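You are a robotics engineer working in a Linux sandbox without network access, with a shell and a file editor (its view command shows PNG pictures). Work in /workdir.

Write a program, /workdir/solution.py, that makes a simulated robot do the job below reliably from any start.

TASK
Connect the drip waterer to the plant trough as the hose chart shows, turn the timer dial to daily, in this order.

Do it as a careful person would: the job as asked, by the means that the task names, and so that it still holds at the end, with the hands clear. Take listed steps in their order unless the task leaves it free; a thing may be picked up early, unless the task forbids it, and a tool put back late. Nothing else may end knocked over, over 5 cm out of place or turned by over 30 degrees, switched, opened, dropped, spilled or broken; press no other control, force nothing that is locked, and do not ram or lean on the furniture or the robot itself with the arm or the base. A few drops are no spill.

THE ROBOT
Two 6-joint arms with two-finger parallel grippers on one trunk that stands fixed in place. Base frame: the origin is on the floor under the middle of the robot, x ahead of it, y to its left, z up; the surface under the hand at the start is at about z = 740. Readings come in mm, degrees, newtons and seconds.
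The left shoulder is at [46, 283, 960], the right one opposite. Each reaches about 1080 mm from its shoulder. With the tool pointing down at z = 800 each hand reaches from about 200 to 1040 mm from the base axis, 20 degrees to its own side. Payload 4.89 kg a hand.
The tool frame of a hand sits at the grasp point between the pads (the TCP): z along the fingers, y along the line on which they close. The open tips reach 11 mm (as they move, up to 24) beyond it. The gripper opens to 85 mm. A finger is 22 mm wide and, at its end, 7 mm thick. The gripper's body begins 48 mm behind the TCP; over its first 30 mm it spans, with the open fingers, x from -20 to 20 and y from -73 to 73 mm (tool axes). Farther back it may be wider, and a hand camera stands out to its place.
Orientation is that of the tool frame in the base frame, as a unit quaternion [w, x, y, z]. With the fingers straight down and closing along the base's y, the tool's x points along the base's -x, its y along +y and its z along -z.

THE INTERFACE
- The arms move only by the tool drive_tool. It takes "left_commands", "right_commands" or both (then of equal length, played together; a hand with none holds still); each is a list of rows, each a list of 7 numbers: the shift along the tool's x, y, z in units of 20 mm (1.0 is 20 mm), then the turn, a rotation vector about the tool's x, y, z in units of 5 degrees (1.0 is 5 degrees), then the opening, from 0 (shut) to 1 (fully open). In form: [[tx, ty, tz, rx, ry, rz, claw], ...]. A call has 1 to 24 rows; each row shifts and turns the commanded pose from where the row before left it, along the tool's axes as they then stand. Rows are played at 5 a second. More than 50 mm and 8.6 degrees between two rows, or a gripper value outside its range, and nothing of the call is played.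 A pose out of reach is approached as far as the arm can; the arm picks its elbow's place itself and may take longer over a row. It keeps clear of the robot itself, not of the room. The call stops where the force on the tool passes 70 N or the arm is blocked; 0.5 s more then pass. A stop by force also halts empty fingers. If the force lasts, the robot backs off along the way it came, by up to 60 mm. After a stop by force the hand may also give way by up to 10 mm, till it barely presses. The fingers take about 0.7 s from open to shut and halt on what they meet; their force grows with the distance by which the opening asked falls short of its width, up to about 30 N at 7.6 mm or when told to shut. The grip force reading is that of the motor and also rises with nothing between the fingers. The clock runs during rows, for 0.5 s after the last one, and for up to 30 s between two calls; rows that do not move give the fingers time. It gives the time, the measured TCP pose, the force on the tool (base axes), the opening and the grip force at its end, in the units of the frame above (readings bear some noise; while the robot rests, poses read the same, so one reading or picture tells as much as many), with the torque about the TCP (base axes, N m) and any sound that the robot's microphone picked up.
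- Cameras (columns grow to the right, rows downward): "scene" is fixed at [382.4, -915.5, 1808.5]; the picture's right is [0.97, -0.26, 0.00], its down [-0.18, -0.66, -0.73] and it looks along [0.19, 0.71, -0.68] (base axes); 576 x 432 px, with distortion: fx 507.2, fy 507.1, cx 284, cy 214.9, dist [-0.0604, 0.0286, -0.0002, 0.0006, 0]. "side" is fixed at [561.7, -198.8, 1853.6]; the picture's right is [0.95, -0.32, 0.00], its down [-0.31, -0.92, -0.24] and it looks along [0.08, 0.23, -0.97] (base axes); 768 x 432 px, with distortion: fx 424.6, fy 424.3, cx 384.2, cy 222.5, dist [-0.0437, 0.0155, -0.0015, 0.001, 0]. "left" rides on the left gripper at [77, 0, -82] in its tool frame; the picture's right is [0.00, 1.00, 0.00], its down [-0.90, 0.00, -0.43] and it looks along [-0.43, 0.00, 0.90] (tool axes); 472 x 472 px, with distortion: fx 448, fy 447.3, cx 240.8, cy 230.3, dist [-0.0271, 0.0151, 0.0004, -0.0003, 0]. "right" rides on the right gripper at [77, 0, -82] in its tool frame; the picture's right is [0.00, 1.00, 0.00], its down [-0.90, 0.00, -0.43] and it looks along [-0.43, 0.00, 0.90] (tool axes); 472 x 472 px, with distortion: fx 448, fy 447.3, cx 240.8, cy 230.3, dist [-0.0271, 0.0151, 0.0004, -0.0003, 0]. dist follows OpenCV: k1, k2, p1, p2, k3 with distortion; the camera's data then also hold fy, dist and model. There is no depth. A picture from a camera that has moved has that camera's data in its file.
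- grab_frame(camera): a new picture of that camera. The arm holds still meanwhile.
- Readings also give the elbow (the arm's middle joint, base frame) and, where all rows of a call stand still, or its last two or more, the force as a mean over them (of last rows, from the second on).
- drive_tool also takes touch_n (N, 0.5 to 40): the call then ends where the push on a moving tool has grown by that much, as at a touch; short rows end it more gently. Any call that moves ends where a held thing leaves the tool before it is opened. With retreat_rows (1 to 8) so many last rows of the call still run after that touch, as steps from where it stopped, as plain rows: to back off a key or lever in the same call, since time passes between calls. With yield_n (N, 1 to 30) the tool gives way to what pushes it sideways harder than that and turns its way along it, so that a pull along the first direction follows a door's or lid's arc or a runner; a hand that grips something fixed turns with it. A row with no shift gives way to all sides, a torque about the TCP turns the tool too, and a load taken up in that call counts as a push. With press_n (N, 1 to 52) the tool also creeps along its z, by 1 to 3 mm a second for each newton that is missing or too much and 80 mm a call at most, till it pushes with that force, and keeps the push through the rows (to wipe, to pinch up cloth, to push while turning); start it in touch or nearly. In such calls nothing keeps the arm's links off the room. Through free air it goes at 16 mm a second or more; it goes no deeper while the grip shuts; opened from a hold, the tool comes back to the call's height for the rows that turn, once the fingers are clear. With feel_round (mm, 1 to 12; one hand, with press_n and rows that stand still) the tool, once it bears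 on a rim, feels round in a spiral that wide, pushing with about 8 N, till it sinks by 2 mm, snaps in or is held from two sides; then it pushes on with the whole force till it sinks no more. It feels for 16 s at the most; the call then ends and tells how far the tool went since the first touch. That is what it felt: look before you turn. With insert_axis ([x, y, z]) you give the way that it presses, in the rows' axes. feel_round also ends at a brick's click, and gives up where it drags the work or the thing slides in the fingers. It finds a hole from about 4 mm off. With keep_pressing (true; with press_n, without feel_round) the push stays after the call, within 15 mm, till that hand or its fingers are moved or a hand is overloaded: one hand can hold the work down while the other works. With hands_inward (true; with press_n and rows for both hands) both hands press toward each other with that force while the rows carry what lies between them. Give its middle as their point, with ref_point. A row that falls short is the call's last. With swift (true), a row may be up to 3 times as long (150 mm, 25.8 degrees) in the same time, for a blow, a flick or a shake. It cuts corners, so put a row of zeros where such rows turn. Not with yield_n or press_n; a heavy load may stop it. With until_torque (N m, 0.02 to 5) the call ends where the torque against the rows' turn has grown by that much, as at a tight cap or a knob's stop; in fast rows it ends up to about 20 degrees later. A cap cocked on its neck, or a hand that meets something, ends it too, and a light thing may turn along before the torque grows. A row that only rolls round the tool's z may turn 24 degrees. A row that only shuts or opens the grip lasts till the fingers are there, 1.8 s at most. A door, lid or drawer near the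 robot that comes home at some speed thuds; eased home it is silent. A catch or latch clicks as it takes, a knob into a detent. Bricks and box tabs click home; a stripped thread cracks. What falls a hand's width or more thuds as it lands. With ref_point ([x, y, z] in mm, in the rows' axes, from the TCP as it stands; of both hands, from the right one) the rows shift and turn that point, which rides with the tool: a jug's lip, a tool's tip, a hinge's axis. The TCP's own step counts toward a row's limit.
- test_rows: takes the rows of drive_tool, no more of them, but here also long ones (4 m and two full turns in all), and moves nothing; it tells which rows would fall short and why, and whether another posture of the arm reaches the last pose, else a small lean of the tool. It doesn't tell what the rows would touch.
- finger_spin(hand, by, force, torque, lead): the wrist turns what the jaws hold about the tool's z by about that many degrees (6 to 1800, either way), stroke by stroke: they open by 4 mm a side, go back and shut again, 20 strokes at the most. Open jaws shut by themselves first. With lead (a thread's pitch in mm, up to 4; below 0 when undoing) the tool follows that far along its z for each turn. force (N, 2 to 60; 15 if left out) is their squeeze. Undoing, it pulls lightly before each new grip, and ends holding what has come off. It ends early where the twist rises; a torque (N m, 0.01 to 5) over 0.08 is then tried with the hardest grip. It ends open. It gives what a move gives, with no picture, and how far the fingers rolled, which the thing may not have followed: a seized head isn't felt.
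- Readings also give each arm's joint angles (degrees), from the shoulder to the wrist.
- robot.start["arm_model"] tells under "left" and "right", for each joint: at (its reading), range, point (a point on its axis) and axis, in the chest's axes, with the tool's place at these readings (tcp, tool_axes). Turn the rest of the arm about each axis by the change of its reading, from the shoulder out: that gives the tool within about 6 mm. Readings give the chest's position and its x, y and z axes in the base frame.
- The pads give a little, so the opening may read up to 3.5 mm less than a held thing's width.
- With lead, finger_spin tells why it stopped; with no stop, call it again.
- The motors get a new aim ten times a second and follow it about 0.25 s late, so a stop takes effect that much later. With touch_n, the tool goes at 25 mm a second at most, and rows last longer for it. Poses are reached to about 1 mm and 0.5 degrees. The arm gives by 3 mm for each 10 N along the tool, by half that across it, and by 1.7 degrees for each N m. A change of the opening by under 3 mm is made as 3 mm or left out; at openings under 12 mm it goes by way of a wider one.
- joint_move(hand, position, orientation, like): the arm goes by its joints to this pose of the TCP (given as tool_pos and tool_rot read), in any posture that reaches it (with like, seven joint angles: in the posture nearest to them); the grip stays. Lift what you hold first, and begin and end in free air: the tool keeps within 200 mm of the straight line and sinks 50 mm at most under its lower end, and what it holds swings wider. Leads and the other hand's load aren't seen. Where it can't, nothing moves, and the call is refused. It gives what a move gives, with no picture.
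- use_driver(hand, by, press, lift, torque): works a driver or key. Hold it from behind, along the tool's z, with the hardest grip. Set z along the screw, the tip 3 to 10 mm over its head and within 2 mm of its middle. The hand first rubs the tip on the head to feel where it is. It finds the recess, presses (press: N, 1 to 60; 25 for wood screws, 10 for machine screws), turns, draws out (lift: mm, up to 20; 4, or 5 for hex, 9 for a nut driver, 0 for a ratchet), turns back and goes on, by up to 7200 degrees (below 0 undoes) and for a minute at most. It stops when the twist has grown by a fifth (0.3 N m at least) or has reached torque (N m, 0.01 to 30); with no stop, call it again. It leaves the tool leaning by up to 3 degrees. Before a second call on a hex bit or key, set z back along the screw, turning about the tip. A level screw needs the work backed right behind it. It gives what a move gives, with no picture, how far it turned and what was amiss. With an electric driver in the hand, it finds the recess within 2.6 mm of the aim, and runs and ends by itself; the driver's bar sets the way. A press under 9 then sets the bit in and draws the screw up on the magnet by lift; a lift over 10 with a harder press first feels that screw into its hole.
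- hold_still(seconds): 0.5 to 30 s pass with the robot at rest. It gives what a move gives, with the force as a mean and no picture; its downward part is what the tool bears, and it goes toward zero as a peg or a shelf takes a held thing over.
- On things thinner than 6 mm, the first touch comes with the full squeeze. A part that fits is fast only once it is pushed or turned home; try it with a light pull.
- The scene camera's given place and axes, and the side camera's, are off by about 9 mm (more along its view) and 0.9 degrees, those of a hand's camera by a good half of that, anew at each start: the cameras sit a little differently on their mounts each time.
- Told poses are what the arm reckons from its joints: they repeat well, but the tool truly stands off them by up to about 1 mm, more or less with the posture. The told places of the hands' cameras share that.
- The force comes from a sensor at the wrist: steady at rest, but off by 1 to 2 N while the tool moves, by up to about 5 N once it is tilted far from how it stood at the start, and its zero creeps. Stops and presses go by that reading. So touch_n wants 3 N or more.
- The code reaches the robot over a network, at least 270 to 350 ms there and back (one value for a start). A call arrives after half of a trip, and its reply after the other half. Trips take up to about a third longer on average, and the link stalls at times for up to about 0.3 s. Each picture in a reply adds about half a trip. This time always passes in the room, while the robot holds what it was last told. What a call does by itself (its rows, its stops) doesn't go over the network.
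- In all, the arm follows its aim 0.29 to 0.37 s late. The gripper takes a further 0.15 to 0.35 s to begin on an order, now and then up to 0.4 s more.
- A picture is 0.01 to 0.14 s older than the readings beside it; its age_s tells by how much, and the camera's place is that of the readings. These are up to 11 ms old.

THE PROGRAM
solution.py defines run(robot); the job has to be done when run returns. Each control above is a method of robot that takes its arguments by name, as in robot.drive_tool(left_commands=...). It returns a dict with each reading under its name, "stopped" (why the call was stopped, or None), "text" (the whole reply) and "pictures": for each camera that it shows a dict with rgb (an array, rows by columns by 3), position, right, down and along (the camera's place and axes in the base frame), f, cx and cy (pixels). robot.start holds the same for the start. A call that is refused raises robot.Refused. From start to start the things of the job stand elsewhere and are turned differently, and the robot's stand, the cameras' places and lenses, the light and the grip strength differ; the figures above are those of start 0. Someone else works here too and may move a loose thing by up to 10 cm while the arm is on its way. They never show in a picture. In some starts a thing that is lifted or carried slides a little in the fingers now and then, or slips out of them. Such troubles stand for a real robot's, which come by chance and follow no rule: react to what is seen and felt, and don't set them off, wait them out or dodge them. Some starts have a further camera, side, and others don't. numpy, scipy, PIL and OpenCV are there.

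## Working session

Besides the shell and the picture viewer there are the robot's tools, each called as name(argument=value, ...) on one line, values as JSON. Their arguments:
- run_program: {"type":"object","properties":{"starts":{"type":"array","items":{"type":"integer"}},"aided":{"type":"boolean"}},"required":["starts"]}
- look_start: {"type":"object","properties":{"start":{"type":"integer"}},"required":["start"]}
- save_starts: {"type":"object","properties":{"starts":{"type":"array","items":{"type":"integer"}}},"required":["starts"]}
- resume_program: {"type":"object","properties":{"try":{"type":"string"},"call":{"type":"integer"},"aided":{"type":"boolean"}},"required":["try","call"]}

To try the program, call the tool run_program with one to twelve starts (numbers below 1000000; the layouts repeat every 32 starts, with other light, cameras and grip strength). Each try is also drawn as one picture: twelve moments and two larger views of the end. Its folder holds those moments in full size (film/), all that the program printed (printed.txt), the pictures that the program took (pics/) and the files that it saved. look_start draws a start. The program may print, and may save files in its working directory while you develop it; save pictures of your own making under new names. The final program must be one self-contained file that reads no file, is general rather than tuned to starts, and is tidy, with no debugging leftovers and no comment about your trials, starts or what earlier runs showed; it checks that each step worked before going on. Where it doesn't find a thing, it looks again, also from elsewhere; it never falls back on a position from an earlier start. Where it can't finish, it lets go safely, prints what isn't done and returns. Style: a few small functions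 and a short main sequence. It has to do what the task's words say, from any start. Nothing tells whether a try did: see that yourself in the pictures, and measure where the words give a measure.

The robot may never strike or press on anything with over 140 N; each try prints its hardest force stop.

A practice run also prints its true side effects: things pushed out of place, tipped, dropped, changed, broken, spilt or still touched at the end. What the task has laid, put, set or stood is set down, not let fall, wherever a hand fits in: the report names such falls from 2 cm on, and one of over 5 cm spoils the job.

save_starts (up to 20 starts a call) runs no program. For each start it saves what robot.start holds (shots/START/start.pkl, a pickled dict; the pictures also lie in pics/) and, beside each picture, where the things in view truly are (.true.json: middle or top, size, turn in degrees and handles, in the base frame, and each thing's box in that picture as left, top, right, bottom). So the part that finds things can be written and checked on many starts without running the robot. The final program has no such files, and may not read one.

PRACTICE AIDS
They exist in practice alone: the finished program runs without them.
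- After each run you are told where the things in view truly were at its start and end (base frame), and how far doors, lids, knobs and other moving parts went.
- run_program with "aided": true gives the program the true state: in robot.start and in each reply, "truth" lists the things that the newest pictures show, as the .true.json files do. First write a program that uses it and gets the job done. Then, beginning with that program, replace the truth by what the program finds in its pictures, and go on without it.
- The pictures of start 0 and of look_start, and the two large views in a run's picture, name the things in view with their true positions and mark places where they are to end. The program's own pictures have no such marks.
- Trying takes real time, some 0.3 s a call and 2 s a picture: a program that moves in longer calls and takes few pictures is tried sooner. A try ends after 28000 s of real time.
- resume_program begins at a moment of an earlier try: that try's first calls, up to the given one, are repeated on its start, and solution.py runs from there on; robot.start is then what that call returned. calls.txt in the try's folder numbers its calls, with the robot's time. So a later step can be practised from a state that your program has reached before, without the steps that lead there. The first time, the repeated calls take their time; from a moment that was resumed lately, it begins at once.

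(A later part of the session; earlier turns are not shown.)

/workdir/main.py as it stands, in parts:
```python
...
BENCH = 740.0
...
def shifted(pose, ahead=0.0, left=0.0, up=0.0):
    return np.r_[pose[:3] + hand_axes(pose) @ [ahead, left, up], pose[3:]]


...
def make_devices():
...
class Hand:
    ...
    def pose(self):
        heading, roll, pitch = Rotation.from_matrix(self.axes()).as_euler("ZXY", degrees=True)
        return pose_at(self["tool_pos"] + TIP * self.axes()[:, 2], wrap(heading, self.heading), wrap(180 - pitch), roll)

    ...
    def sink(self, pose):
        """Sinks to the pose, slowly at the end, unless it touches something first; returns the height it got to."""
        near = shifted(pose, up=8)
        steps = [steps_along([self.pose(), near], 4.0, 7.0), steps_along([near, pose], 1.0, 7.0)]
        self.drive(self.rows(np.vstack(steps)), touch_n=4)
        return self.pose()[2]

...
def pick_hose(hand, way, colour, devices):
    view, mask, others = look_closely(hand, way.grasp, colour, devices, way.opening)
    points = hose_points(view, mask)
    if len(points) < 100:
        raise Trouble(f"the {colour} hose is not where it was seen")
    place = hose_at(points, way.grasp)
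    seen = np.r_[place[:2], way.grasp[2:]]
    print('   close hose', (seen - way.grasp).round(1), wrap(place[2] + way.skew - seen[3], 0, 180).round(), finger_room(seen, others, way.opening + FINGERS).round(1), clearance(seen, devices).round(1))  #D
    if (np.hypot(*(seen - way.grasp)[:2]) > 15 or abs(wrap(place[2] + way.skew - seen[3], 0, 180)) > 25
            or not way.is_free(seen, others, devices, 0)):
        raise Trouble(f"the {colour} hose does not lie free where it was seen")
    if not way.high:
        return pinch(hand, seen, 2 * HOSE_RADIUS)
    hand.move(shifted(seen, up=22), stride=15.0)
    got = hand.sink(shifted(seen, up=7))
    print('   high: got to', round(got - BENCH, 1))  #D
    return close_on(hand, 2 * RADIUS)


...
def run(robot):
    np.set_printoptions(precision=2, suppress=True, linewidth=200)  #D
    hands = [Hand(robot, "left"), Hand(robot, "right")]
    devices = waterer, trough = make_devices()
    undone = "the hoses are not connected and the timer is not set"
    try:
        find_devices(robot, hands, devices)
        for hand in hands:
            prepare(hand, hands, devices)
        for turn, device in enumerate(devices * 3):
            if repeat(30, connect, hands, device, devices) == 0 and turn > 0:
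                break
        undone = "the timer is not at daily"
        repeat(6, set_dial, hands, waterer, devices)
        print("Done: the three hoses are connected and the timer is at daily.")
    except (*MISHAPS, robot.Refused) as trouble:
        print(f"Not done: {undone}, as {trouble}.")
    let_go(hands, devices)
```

run_program(starts=[3084,3101,3075,3076,3085,3080])

```text
start 3084: the program ran to its end; ended at 818 s after 366 calls; force stops 0; side effects: none; picture: runs/039_start3084/film.png
truly, at the start (base frame, mm): yellow hose middle [395.0, -320.0, 744.0]; yellow connector middle [405.0, -37.0, 747.0], turned -18.0 degrees; yellow connector middle [477.0, -588.0, 748.0], turned 122.0 degrees; red hose middle [328.0, -417.0, 744.0]; red connector middle [337.0, -129.0, 747.0], turned -5.0 degrees; red connector middle [324.0, -706.0, 747.0], turned -5.0 degrees; blue hose middle [446.0, -391.0, 744.0]; blue connector middle [429.0, -103.0, 747.0], turned -4.0 degrees; blue connector middle [463.0, -679.0, 747.0], turned -8.0 degrees; timer dial middle [539.0, -186.0, 879.0], turned to 0.0 degrees (shut 0.0, open 180.0); drip waterer middle [554.0, -209.0, 805.0], turned -85.0 degrees; kit box lid flap middle [422.0, -990.0, 741.0], turned to 0.0 degrees (shut 90.0, open 0.0)
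truly, at the end (base frame, mm): yellow hose middle [395.0, -386.0, 761.0]; yellow connector middle [482.0, -154.0, 778.0], turned -153.0 degrees; yellow connector middle [500.0, -607.0, 778.0], turned 72.0 degrees; red hose middle [347.0, -318.0, 758.0]; red connector middle [488.0, -215.0, 778.0], turned -114.0 degrees; red connector middle [493.0, -419.0, 778.0], turned 35.0 degrees; blue hose middle [375.0, -394.0, 760.0]; blue connector middle [493.0, -276.0, 778.0], turned 147.0 degrees; blue connector middle [497.0, -514.0, 778.0], turned 93.0 degrees; timer dial middle [539.0, -186.0, 879.0], turned to 90.2 degrees (shut 0.0, open 180.0); drip waterer middle [554.0, -209.0, 805.0], turned -85.0 degrees; plant trough middle [563.0, -511.0, 815.0], turned -88.0 degrees; hose chart middle [797.0, -470.0, 873.0], turned -91.0 degrees
truly, parts that move: timer dial turns from 0 (shut) to 180 (open) degrees: 0 at the start, 0 to 90.2 on the way, 90.2 at the end; kit box lid flap turns from 90 (shut) to 0 (open) degrees: 0 at the start, 0 to 0 on the way, 0 at the end; kit box lid turns from 90 (shut) to 0 (open) degrees: 0 at the start, 0 to 0 on the way, 0 at the end
Trying again: the blue hose does not lie free where it was seen.
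Trying again: the yellow hose does not lie free where it was seen.
Trying again: the yellow hose does not lie free where it was seen.
Done: the three hoses are connected and the timer is at daily.

start 3101: the program ran to its end; ended at 746 s after 323 calls; force stops 0; side effects: none; picture: runs/039_start3101/film.png
truly, at the start (base frame, mm): yellow hose middle [284.0, -380.0, 745.0]; yellow connector middle [358.0, -102.0, 747.0], turned -17.0 degrees; yellow connector middle [248.0, -665.0, 747.0], turned -126.0 degrees; red hose middle [309.0, -344.0, 744.0]; red connector middle [276.0, -59.0, 747.0], turned -2.0 degrees; red connector middle [324.0, -631.0, 747.0], turned -10.0 degrees; blue hose middle [437.0, -394.0, 744.0]; blue connector middle [447.0, -105.0, 747.0], turned -8.0 degrees; blue connector middle [427.0, -682.0, 747.0], turned -11.0 degrees; timer dial middle [558.0, -133.0, 879.0], turned to 0.0 degrees (shut 0.0, open 180.0); drip waterer middle [581.0, -147.0, 805.0], turned -59.0 degrees; kit box left lid wing middle [326.0, -1039.0, 741.0], turned to 0.0 degrees (shut 90.0, open 0.0)
truly, at the end (base frame, mm): yellow hose middle [363.0, -341.0, 762.0]; yellow connector middle [492.0, -128.0, 778.0], turned -158.0 degrees; yellow connector middle [458.0, -538.0, 778.0], turned 86.0 degrees; red hose middle [356.0, -271.0, 759.0]; red connector middle [524.0, -181.0, 778.0], turned -82.0 degrees; red connector middle [470.0, -349.0, 778.0], turned -44.0 degrees; blue hose middle [372.0, -353.0, 758.0]; blue connector middle [556.0, -234.0, 778.0], turned 122.0 degrees; blue connector middle [464.0, -444.0, 778.0], turned 87.0 degrees; timer dial middle [558.0, -133.0, 879.0], turned to 90.2 degrees (shut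 0.0, open 180.0); drip waterer middle [581.0, -147.0, 805.0], turned -59.0 degrees; hose chart middle [796.0, -350.0, 873.0], turned -90.0 degrees; plant trough middle [530.0, -448.0, 815.0], turned -94.0 degrees
truly, parts that move: timer dial turns from 0 (shut) to 180 (open) degrees: 0 at the start, 0 to 90.2 on the way, 90.2 at the end; kit box left lid wing turns from 90 (shut) to 0 (open) degrees: 0 at the start, 0 to 0 on the way, 0 at the end; kit box lid flap turns from 90 (shut) to 0 (open) degrees: 0 at the start, 0 to 0 on the way, 0 at the end; kit box lid turns from 90 (shut) to 0 (open) degrees: 0 at the start, 0 to 0 on the way, 0 at the end; kit box right lid wing turns from 90 (shut) to 0 (open) degrees: 0 at the start, 0 to 0 on the way, 0 at the end; kit box back wall turns from 90 (shut) to 0 (open) degrees: -0 at the start, -0 to -0 on the way, -0 at the end
Trying again: the fingers did not get down to the bench.
Trying again: the fingers did not get down to the bench.
Done: the three hoses are connected and the timer is at daily.

start 3075: the program ran to its end; ended at 572 s after 243 calls; force stops 0; side effects: none; picture: runs/039_start3075/film.png
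truly, at the start (base frame, mm): yellow hose middle [402.0, -383.0, 746.0]; yellow connector middle [318.0, -107.0, 748.0], turned 109.0 degrees; yellow connector middle [469.0, -664.0, 747.0], turned -4.0 degrees; red hose middle [333.0, -304.0, 744.0]; red connector middle [360.0, -17.0, 747.0], turned -13.0 degrees; red connector middle [314.0, -592.0, 747.0], turned -15.0 degrees; blue hose middle [406.0, -340.0, 744.0]; blue connector middle [419.0, -52.0, 747.0], turned -7.0 degrees; blue connector middle [394.0, -627.0, 747.0], turned -8.0 degrees; timer dial middle [533.0, -140.0, 879.0], turned to 0.0 degrees (shut 0.0, open 180.0)
truly, at the end (base frame, mm): yellow hose middle [409.0, -360.0, 761.0]; yellow connector middle [471.0, -119.0, 778.0], turned 148.0 degrees; yellow connector middle [530.0, -565.0, 778.0], turned 94.0 degrees; red hose middle [352.0, -296.0, 758.0]; red connector middle [488.0, -178.0, 778.0], turned -125.0 degrees; red connector middle [499.0, -378.0, 778.0], turned 46.0 degrees; blue hose middle [375.0, -393.0, 756.0]; blue connector middle [505.0, -238.0, 778.0], turned 164.0 degrees; blue connector middle [514.0, -471.0, 778.0], turned 94.0 degrees; timer dial middle [533.0, -140.0, 879.0], turned to 89.8 degrees (shut 0.0, open 180.0); drip waterer middle [552.0, -160.0, 805.0], turned -74.0 degrees; hose chart middle [786.0, -331.0, 873.0], turned -93.0 degrees; plant trough middle [580.0, -460.0, 815.0], turned -81.0 degrees
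truly, parts that move: timer dial turns from 0 (shut) to 180 (open) degrees: 0 at the start, 0 to 89.8 on the way, 89.8 at the end; kit box lid flap turns from 90 (shut) to 0 (open) degrees: 0 at the start, 0 to 0 on the way, 0 at the end; kit box left lid wing turns from 90 (shut) to 0 (open) degrees: 0 at the start, 0 to 0 on the way, 0 at the end; kit box lid turns from 90 (shut) to 0 (open) degrees: 0 at the start, 0 to 0 on the way, 0 at the end; kit box right lid wing turns from 90 (shut) to 0 (open) degrees: 0 at the start, 0 to 0 on the way, 0 at the end; kit box back wall turns from 90 (shut) to 0 (open) degrees: -0 at the start, -0 to -0 on the way, -0 at the end
Trying again: the yellow hose does not lie free where it was seen.
Done: the three hoses are connected and the timer is at daily.

start 3076: the program ran to its end; ended at 552 s after 252 calls; force stops 0; side effects: none; picture: runs/039_start3076/film.png
truly, at the start (base frame, mm): yellow hose middle [468.0, -358.0, 745.0]; yellow connector middle [403.0, -77.0, 747.0], turned 4.0 degrees; yellow connector middle [553.0, -634.0, 748.0], turned 112.0 degrees; red hose middle [328.0, -334.0, 744.0]; red connector middle [346.0, -46.0, 747.0], turned -8.0 degrees; red connector middle [311.0, -622.0, 747.0], turned -11.0 degrees; blue hose middle [513.0, -432.0, 744.0]; blue connector middle [514.0, -142.0, 747.0], turned -11.0 degrees; blue connector middle [508.0, -720.0, 747.0], turned -21.0 degrees; timer dial middle [622.0, -182.0, 879.0], turned to 0.0 degrees (shut 0.0, open 180.0); drip waterer middle [636.0, -205.0, 805.0], turned -86.0 degrees
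truly, at the end (base frame, mm): yellow hose middle [465.0, -371.0, 760.0]; yellow connector middle [565.0, -149.0, 778.0], turned -124.0 degrees; yellow connector middle [563.0, -590.0, 778.0], turned 67.0 degrees; red hose middle [432.0, -302.0, 759.0]; red connector middle [570.0, -210.0, 778.0], turned 174.0 degrees; red connector middle [581.0, -401.0, 778.0], turned -78.0 degrees; blue hose middle [436.0, -406.0, 756.0]; blue connector middle [575.0, -272.0, 778.0], turned -115.0 degrees; blue connector middle [572.0, -496.0, 778.0], turned 62.0 degrees; timer dial middle [622.0, -182.0, 879.0], turned to 90.5 degrees (shut 0.0, open 180.0); drip waterer middle [636.0, -205.0, 805.0], turned -86.0 degrees; plant trough middle [639.0, -502.0, 815.0], turned -95.0 degrees; hose chart middle [839.0, -471.0, 873.0], turned -92.0 degrees
truly, parts that move: timer dial turns from 0 (shut) to 180 (open) degrees: 0 at the start, 0 to 90.5 on the way, 90.5 at the end; kit box lid flap turns from 90 (shut) to 0 (open) degrees: 0 at the start, 0 to 0 on the way, 0 at the end; kit box left lid wing turns from 90 (shut) to 0 (open) degrees: 0 at the start, 0 to 0 on the way, 0 at the end; kit box lid turns from 90 (shut) to 0 (open) degrees: 0 at the start, 0 to 0 on the way, 0 at the end; kit box right lid wing turns from 90 (shut) to 0 (open) degrees: 0 at the start, 0 to 0 on the way, 0 at the end
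Done: the three hoses are connected and the timer is at daily.

start 3085: the program ran to its end; ended at 503 s after 220 calls; force stops 0; side effects: none; picture: runs/039_start3085/film.png
truly, at the start (base frame, mm): yellow hose middle [456.0, -602.0, 746.0]; yellow connector middle [405.0, -320.0, 747.0], turned -5.0 degrees; yellow connector middle [505.0, -884.0, 747.0], turned -171.0 degrees; red hose middle [357.0, -441.0, 744.0]; red connector middle [381.0, -153.0, 747.0], turned -9.0 degrees; red connector middle [334.0, -728.0, 747.0], turned -12.0 degrees; blue hose middle [476.0, -521.0, 745.0]; blue connector middle [446.0, -234.0, 747.0], turned -167.0 degrees; blue connector middle [521.0, -805.0, 748.0], turned 33.0 degrees; timer dial middle [561.0, -339.0, 879.0], turned to 0.0 degrees (shut 0.0, open 180.0)
truly, at the end (base frame, mm): yellow hose middle [427.0, -519.0, 758.0]; yellow connector middle [511.0, -297.0, 778.0], turned 154.0 degrees; yellow connector middle [523.0, -743.0, 778.0], turned 78.0 degrees; red hose middle [378.0, -448.0, 759.0]; red connector middle [505.0, -358.0, 778.0], turned -126.0 degrees; red connector middle [536.0, -554.0, 778.0], turned 41.0 degrees; blue hose middle [376.0, -536.0, 756.0]; blue connector middle [500.0, -420.0, 778.0], turned -122.0 degrees; blue connector middle [530.0, -648.0, 778.0], turned 73.0 degrees; timer dial middle [561.0, -339.0, 879.0], turned to 90.1 degrees (shut 0.0, open 180.0); drip waterer middle [572.0, -364.0, 805.0], turned -95.0 degrees; plant trough middle [596.0, -653.0, 815.0], turned -94.0 degrees; hose chart middle [831.0, -622.0, 873.0], turned -91.0 degrees
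truly, parts that move: timer dial turns from 0 (shut) to 180 (open) degrees: 0 at the start, 0 to 90.1 on the way, 90.1 at the end; kit box lid flap turns from 90 (shut) to 0 (open) degrees: 0 at the start, 0 to 0 on the way, 0 at the end; kit box left lid wing turns from 90 (shut) to 0 (open) degrees: 0 at the start, 0 to 0 on the way, 0 at the end; kit box lid turns from 90 (shut) to 0 (open) degrees: 0 at the start, 0 to 0 on the way, 0 at the end
Done: the three hoses are connected and the timer is at daily.

start 3080: the program ran to its end; ended at 487 s after 220 calls; force stops 0; side effects: none; picture: runs/039_start3080/film.png
truly, at the start (base frame, mm): yellow hose middle [476.0, -296.0, 744.0]; yellow connector middle [516.0, -12.0, 747.0], turned -13.0 degrees; yellow connector middle [440.0, -582.0, 747.0], turned -10.0 degrees; red hose middle [345.0, -351.0, 744.0]; red connector middle [336.0, -63.0, 747.0], turned -3.0 degrees; red connector middle [354.0, -639.0, 747.0], turned -5.0 degrees; blue hose middle [495.0, -448.0, 746.0]; blue connector middle [442.0, -164.0, 748.0], turned 104.0 degrees; blue connector middle [527.0, -734.0, 747.0], turned -126.0 degrees; timer dial middle [611.0, -192.0, 879.0], turned to 0.0 degrees (shut 0.0, open 180.0); drip waterer middle [634.0, -206.0, 805.0], turned -61.0 degrees
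truly, at the end (base frame, mm): yellow hose middle [423.0, -407.0, 760.0]; yellow connector middle [546.0, -185.0, 778.0], turned -166.0 degrees; yellow connector middle [516.0, -600.0, 778.0], turned -61.0 degrees; red hose middle [400.0, -330.0, 759.0]; red connector middle [576.0, -239.0, 778.0], turned 125.0 degrees; red connector middle [501.0, -411.0, 778.0], turned 90.0 degrees; blue hose middle [420.0, -417.0, 757.0]; blue connector middle [606.0, -293.0, 778.0], turned 119.0 degrees; blue connector middle [509.0, -505.0, 778.0], turned 94.0 degrees; timer dial middle [611.0, -192.0, 879.0], turned to 90.0 degrees (shut 0.0, open 180.0); drip waterer middle [634.0, -206.0, 805.0], turned -61.0 degrees; hose chart middle [846.0, -400.0, 873.0], turned -90.0 degrees; plant trough middle [575.0, -500.0, 815.0], turned -86.0 degrees
truly, parts that move: timer dial turns from 0 (shut) to 180 (open) degrees: 0 at the start, 0 to 90 on the way, 90 at the end; kit box lid flap turns from 90 (shut) to 0 (open) degrees: 0 at the start, 0 to 0 on the way, 0 at the end; kit box left lid wing turns from 90 (shut) to 0 (open) degrees: 0 at the start, 0 to 0 on the way, 0 at the end; kit box lid turns from 90 (shut) to 0 (open) degrees: 0 at the start, 0 to 0 on the way, 0 at the end; kit box right lid wing turns from 90 (shut) to 0 (open) degrees: 0 at the start, 0 to 0 on the way, 0 at the end
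Done: the three hoses are connected and the timer is at daily.
```

```bash
cd /workdir; grep -n -B6 "did not get down" runs/039_start3101/log.txt | cut -c1-230; echo; grep -n "SHIFT\|PLUG\|Trying" runs/039_start3084/log.txt | cut -c1-200
```

```text
121-   order {'yellow': -146, 'red': -128, 'blue': -71}
122-   plan yellow right [ 252. -612.  743. -120.   15.    0.] room 59.0 gap 133.1
123-   SHIFT yellow right [ 250. -615.  740.   60.    0.    0.] 0 0   [ 297. -626.  740.   75.    0.    0.] end [ 250. -615. -120.] 
124-   close hose [-1.   0.5  0.   0.   0.   0. ] 1.0 60.6 154.3
125-       373.8 right [ 249.2 -615.4  749.8   60.     0.4    0. ] [-0.3 -0.4  0.3] ["right hand out of reach, approached as far as the arm can: row 4 (row 4: the arm would meet the robot's body; short by 3.0 mm and 0.0 degrees)"]
126-   pinch: touched 9.8
127:Trying again: the fingers did not get down to the bench.
--
137-   order {'yellow': -145, 'red': -128, 'blue': -71}
138-   plan yellow right [ 252. -612.  743. -121.   15.    0.] room 59.3 gap 133.4
139-   SHIFT yellow right [ 250. -615.  740. -121.    0.    0.] 0 0   [ 297. -626.  740. -106.    0.    0.] end [ 250. -615. -121.] 
140-   close hose [0.5 0.1 0.  0.  0.  0. ] 2.0 60.1 150.2
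141-       404.4 right [ 250.2 -615.1  748.2 -121.2    0.2    0. ] [-0.2 -0.5  0.3] ["right hand out of reach, approached as far as the arm can: row 4 (row 4: the arm would meet the robot's body; short by 3.0 mm and 0.0 degrees)"]
142-   pinch: touched 8.2
143:Trying again: the fingers did not get down to the bench.

40:   SHIFT blue left [ 430. -104.  745.  -86.   25.    0.] 0 0   [ 286. -108.  745. -101.   25.    0.] end [ 430. -104.   94.] 
54:   PLUG red left goal [-90.  -0.  51.] [15.  0.]
75:   PLUG yellow right goal [-90.  62.  51.] [15.  0.]
96:   PLUG blue left goal [-90. -62.  51.] [15.  0.]
123:   PLUG red right goal [-58.  95.  38.] [15. -0.]
154:   SHIFT blue right [ 372. -445.  740.  -76.    0.    0.] 244 0  bundled [ 371. -385.  740. -106.    0.    0.] end [ 475. -666.  -77.] 
156:Trying again: the blue hose does not lie free where it was seen.
175:   SHIFT blue right [ 372. -445.  740.  102.    0.    0.] 244 0  bundled [ 371. -385.  740.   72.    0.    0.] end [ 475. -666.  -77.] 
188:   SHIFT yellow right [ 432. -564.  740.  -40.    0.    0.] 0 0 high  [ 368. -566.  740.  -70.    0.    0.] end [ 432. -564.  -40.] 
201:   SHIFT yellow right [ 369. -568.  740.  -61.    0.    0.] 0 0 high  [ 432. -526.  740.  -31.    0.    0.] end [ 369. -568.  -61.] 
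214:   SHIFT yellow right [ 395. -512.  740.  -23.    0.    0.] 40 0   [ 427. -492.  740.   -8.    0.    0.] end [ 430. -533.  -31.] 
216:Trying again: the yellow hose does not lie free where it was seen.
226:   SHIFT yellow right [ 430. -533.  740.  -31.    0.    0.] 0 0 high  [ 413. -493.  740.   -1.    0.    0.] end [ 430. -533.  -31.] 
239:   SHIFT yellow right [ 366. -509.  740.  -18.    0.    0.] 40 0   [ 414. -508.  740.   12.    0.    0.] end [ 403. -526.  -24.] 
241:Trying again: the yellow hose does not lie free where it was seen.
251:   SHIFT yellow right [ 403. -526.  740.  -24.    0.    0.] 0 0 high  [ 418. -486.  740.    6.    0.    0.] end [ 403. -526.  -24.] 
264:   PLUG yellow right goal [-90. -95.  51.] [ 9. -0.]
284:   SHIFT blue right [ 483. -711.  740.  -71.    0.    0.] 0 0   [ 403. -712.  740.  -71.    0.    0.] end [ 483. -711.  -71.] 
296:   PLUG blue right goal [-90.   0.  51.] [15. -0.]
```

View /workdir/runs/039_start3101/film.png

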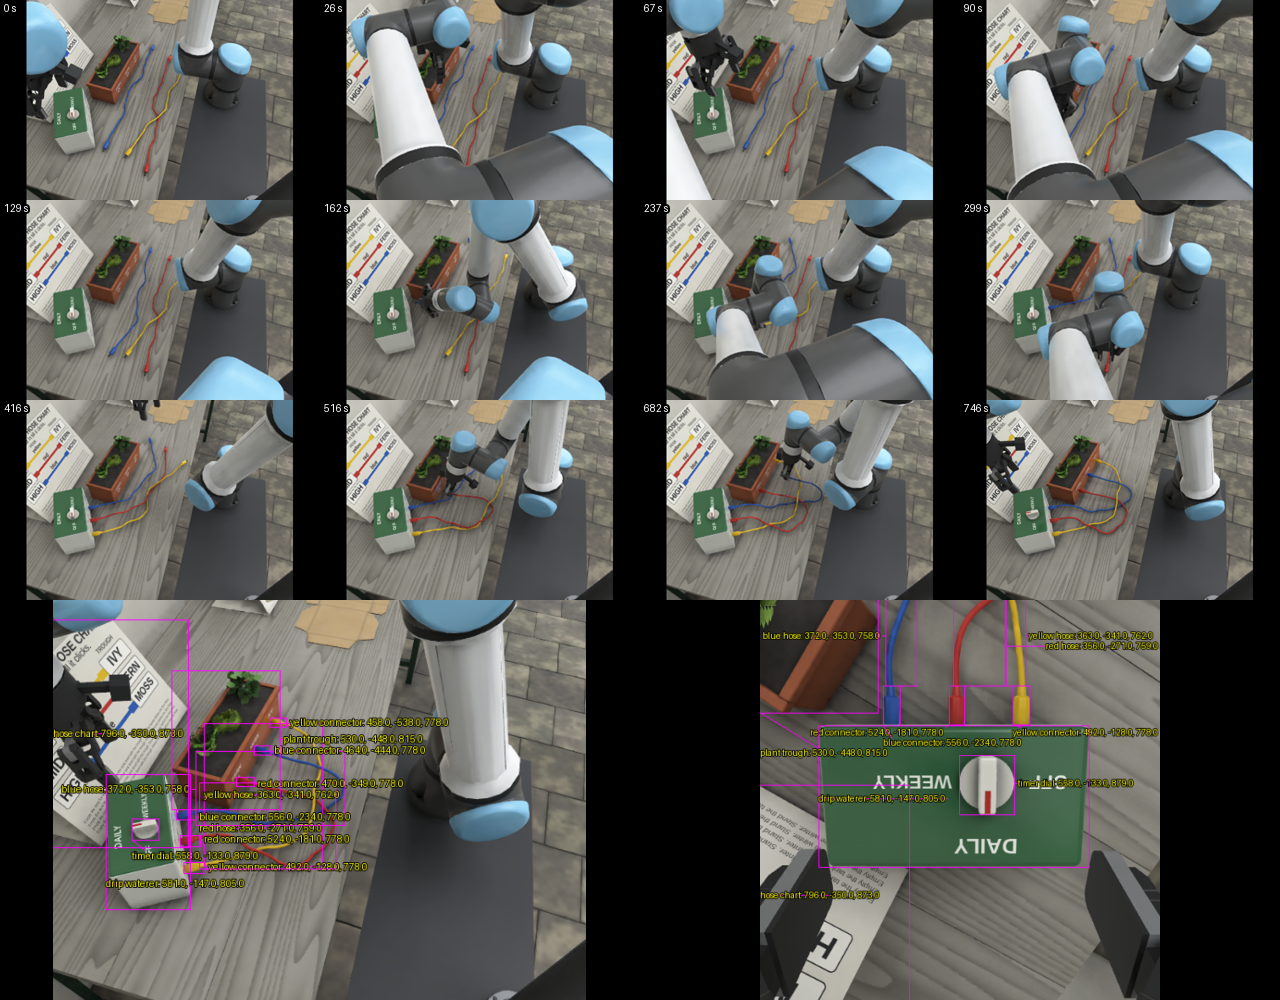

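```bash
cd /workdir && python3 - <<'EOF'
s=open('main.py').read()
a="""    got = hand.sink(shifted(seen, up=7))
    print('   high: got to', round(got - BENCH, 1))  #D
"""
b="""    hand.sink(shifted(seen, up=7))
    print('   high: got to', round(hand.pose()[2] - BENCH, 1))  #D
"""
assert s.count(a)==1
open('main.py','w').write(s.replace(a,b))
EOF
cp main.py tools/main_v9.py
grep -v '#D$' main.py > solution.py
cat > tools/lint.py <<'EOF'
import ast,sys
src=open('/workdir/solution.py').read(); t=ast.parse(src)
loads={n.id for n in ast.walk(t) if isinstance(n,ast.Name) and isinstance(n.ctx,ast.Load)}|{n.attr for n in ast.walk(t) if isinstance(n,ast.Attribute) and isinstance(n.ctx,ast.Load)}
for n in ast.walk(t):
    if isinstance(n,(ast.FunctionDef,ast.ClassDef)) and n.name not in loads and not n.name.startswith('__'): print('unused def',n.name)
    if isinstance(n,(ast.Import,ast.ImportFrom)):
        for a in n.names:
            if (a.asname or a.name) not in loads: print('unused import',a.name)
    if isinstance(n,ast.FunctionDef):
        l={m.id for m in ast.walk(n) if isinstance(m,ast.Name) and isinstance(m.ctx,ast.Load)}
        st={m.id for m in ast.walk(n) if isinstance(m,ast.Name) and isinstance(m.ctx,ast.Store)}|{a.arg for a in n.args.args}
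        for v in st-l-{'_','self'}: print('unused',n.name,v)
        if n.end_lineno-n.lineno>26: print('long',n.name,n.end_lineno-n.lineno+1)
for n in t.body:
    if isinstance(n,ast.Assign):
        for m in ast.walk(n.targets[0]):
            if isinstance(m,ast.Name) and m.id not in loads: print('unused global',m.id)
print(max(map(len,src.split('\n'))),len(src.split('\n')))
EOF
python3 tools/lint.py; grep -n "open(\|dbg\|#D\|truth\|print(" solution.py; grep -n "  # " solution.py | cut -c1-160; python3 -c "import solution"
```

```text
long find_connectors 28
unused def run
unused run trough
120 1265
329:def footprint(view, edge, device):
340:    spots = [footprint(view, edge, device) for view in views for edge in paint_blobs(view, device)]
354:    middle = footprint(view, edges[0], device)[0]
702:            print(f"Looking again: {trouble}.")
857:                print(f"While letting go: {trouble}.")
1243:            print(f"Trying again: {trouble}.")
1261:        print("Done: the three hoses are connected and the timer is at daily.")
1263:        print(f"Not done: {undone}, as {trouble}.")
18:PORTS = {"LOW": 62.0, "MID": 0.0, "HIGH": -62.0, "FERN": 95.0, "MOSS": 0.0, "IVY": -95.0}  # left of the middle
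20:          "green": (139, 15, 0.22), "clay": (17, 7, 0.30)}  # hue, its tolerance, least saturation
24:DIAL = np.array([42.0, 24.0, 149.0])  # top of the dial's bar, from the foot of the waterer's face
25:RADIUS = 7.5  # of a connector's body
26:NOSE_TIP, BODY_FRONT = 25.5, 12.5  # ahead of a connector's middle
28:TIP = 24.0  # finger tips beyond the TCP
29:WIDE, NARROW = 85.0, 25.0  # openings for looking and for reaching down
30:FINGERS = 18.0  # room that the two fingers take beside the opening
31:CARRY = BENCH + 51.0  # tips pass over plugged connectors
32:SAFE = BENCH + 185.0  # tips pass over the waterer and the plants
33:EDGE = 275.0  # about so far before the devices the bench ends
41:MISHAPS = (Trouble, ValueError, IndexError, cv2.error)  # a fit can also fail on a poor picture
147:    painted: list  # boxes whose outline shows the paint
148:    solids: list  # boxes to keep clear of
149:    ports: dict  # hose colour: port name
150:    place: np.ndarray = None  # x, y, heading
151:    outward: float = 1.0  # 1 if it stands left of the other device, else -1
153:    tries: Counter = field(default_factory=Counter)  # per hose colour
154:    misses: Counter = field(default_factory=Counter)  # failed tries in a row
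155:    failed: dict = field(default_factory=lambda: {colour: [] for colour in CHART})  # grasps since the last shift
446:    weights = np.r_[[0.5] * 3, [1.5] * 3, np.ones(len(EDGES) - 6)]  # the port's hole can pass for the nose
498:        self.origin = None  # where it took what it holds
499:        self.idle = False  # its camera could not be calibrated
712:    end: np.ndarray = None  # x, y and heading of its loose connector on the side in question
798:    if touched < grasp[2] - 3.3 and least < RADIUS:  # no bench here: the hose droops over its edge
972:        if got < -2.5:  # it sits farther out along the camera's line of sight than it seemed
996:    along: float  # from the hose's end
997:    skew: float  # of the fingers against the hose
999:    high: bool = False  # by the upper half of its connector, above a hose that lies beside it
1000:    bundled: bool = False  # together with a hose that lies beside it
1162:    if abs(approaches(device, colour, devices)[0][5]) > 25:  # the leaning hand needs the next port empty
```

```bash
cd /workdir && python3 - <<'EOF'
s=open('main.py').read()
a="    devices = waterer, trough = make_devices()\n"
b="    waterer, trough = make_devices()\n    devices = [waterer, trough]\n"
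assert s.count(a)==1
open('main.py','w').write(s.replace(a,b))
EOF
cp main.py tools/main_v9.py
grep -v '#D$' main.py > solution.py; python3 tools/lint.py; python3 -c "import solution"; tail -22 solution.py; md5sum solution.py; cp solution.py tools/final_v9.py
```

```text
long find_connectors 28
unused def run
120 1266
            let_go(hands, devices)
    raise Trouble(f"the work on the {device.name} did not come off")


def run(robot):
    hands = [Hand(robot, "left"), Hand(robot, "right")]
    waterer, trough = make_devices()
    devices = [waterer, trough]
    undone = "the hoses are not connected and the timer is not set"
    try:
        find_devices(robot, hands, devices)
        for hand in hands:
            prepare(hand, hands, devices)
        for turn, device in enumerate(devices * 3):
            if repeat(30, connect, hands, device, devices) == 0 and turn > 0:
                break
        undone = "the timer is not at daily"
        repeat(6, set_dial, hands, waterer, devices)
        print("Done: the three hoses are connected and the timer is at daily.")
    except (*MISHAPS, robot.Refused) as trouble:
        print(f"Not done: {undone}, as {trouble}.")
    let_go(hands, devices)
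ea253a9009871ddc734ff39409754dcf  solution.py
```

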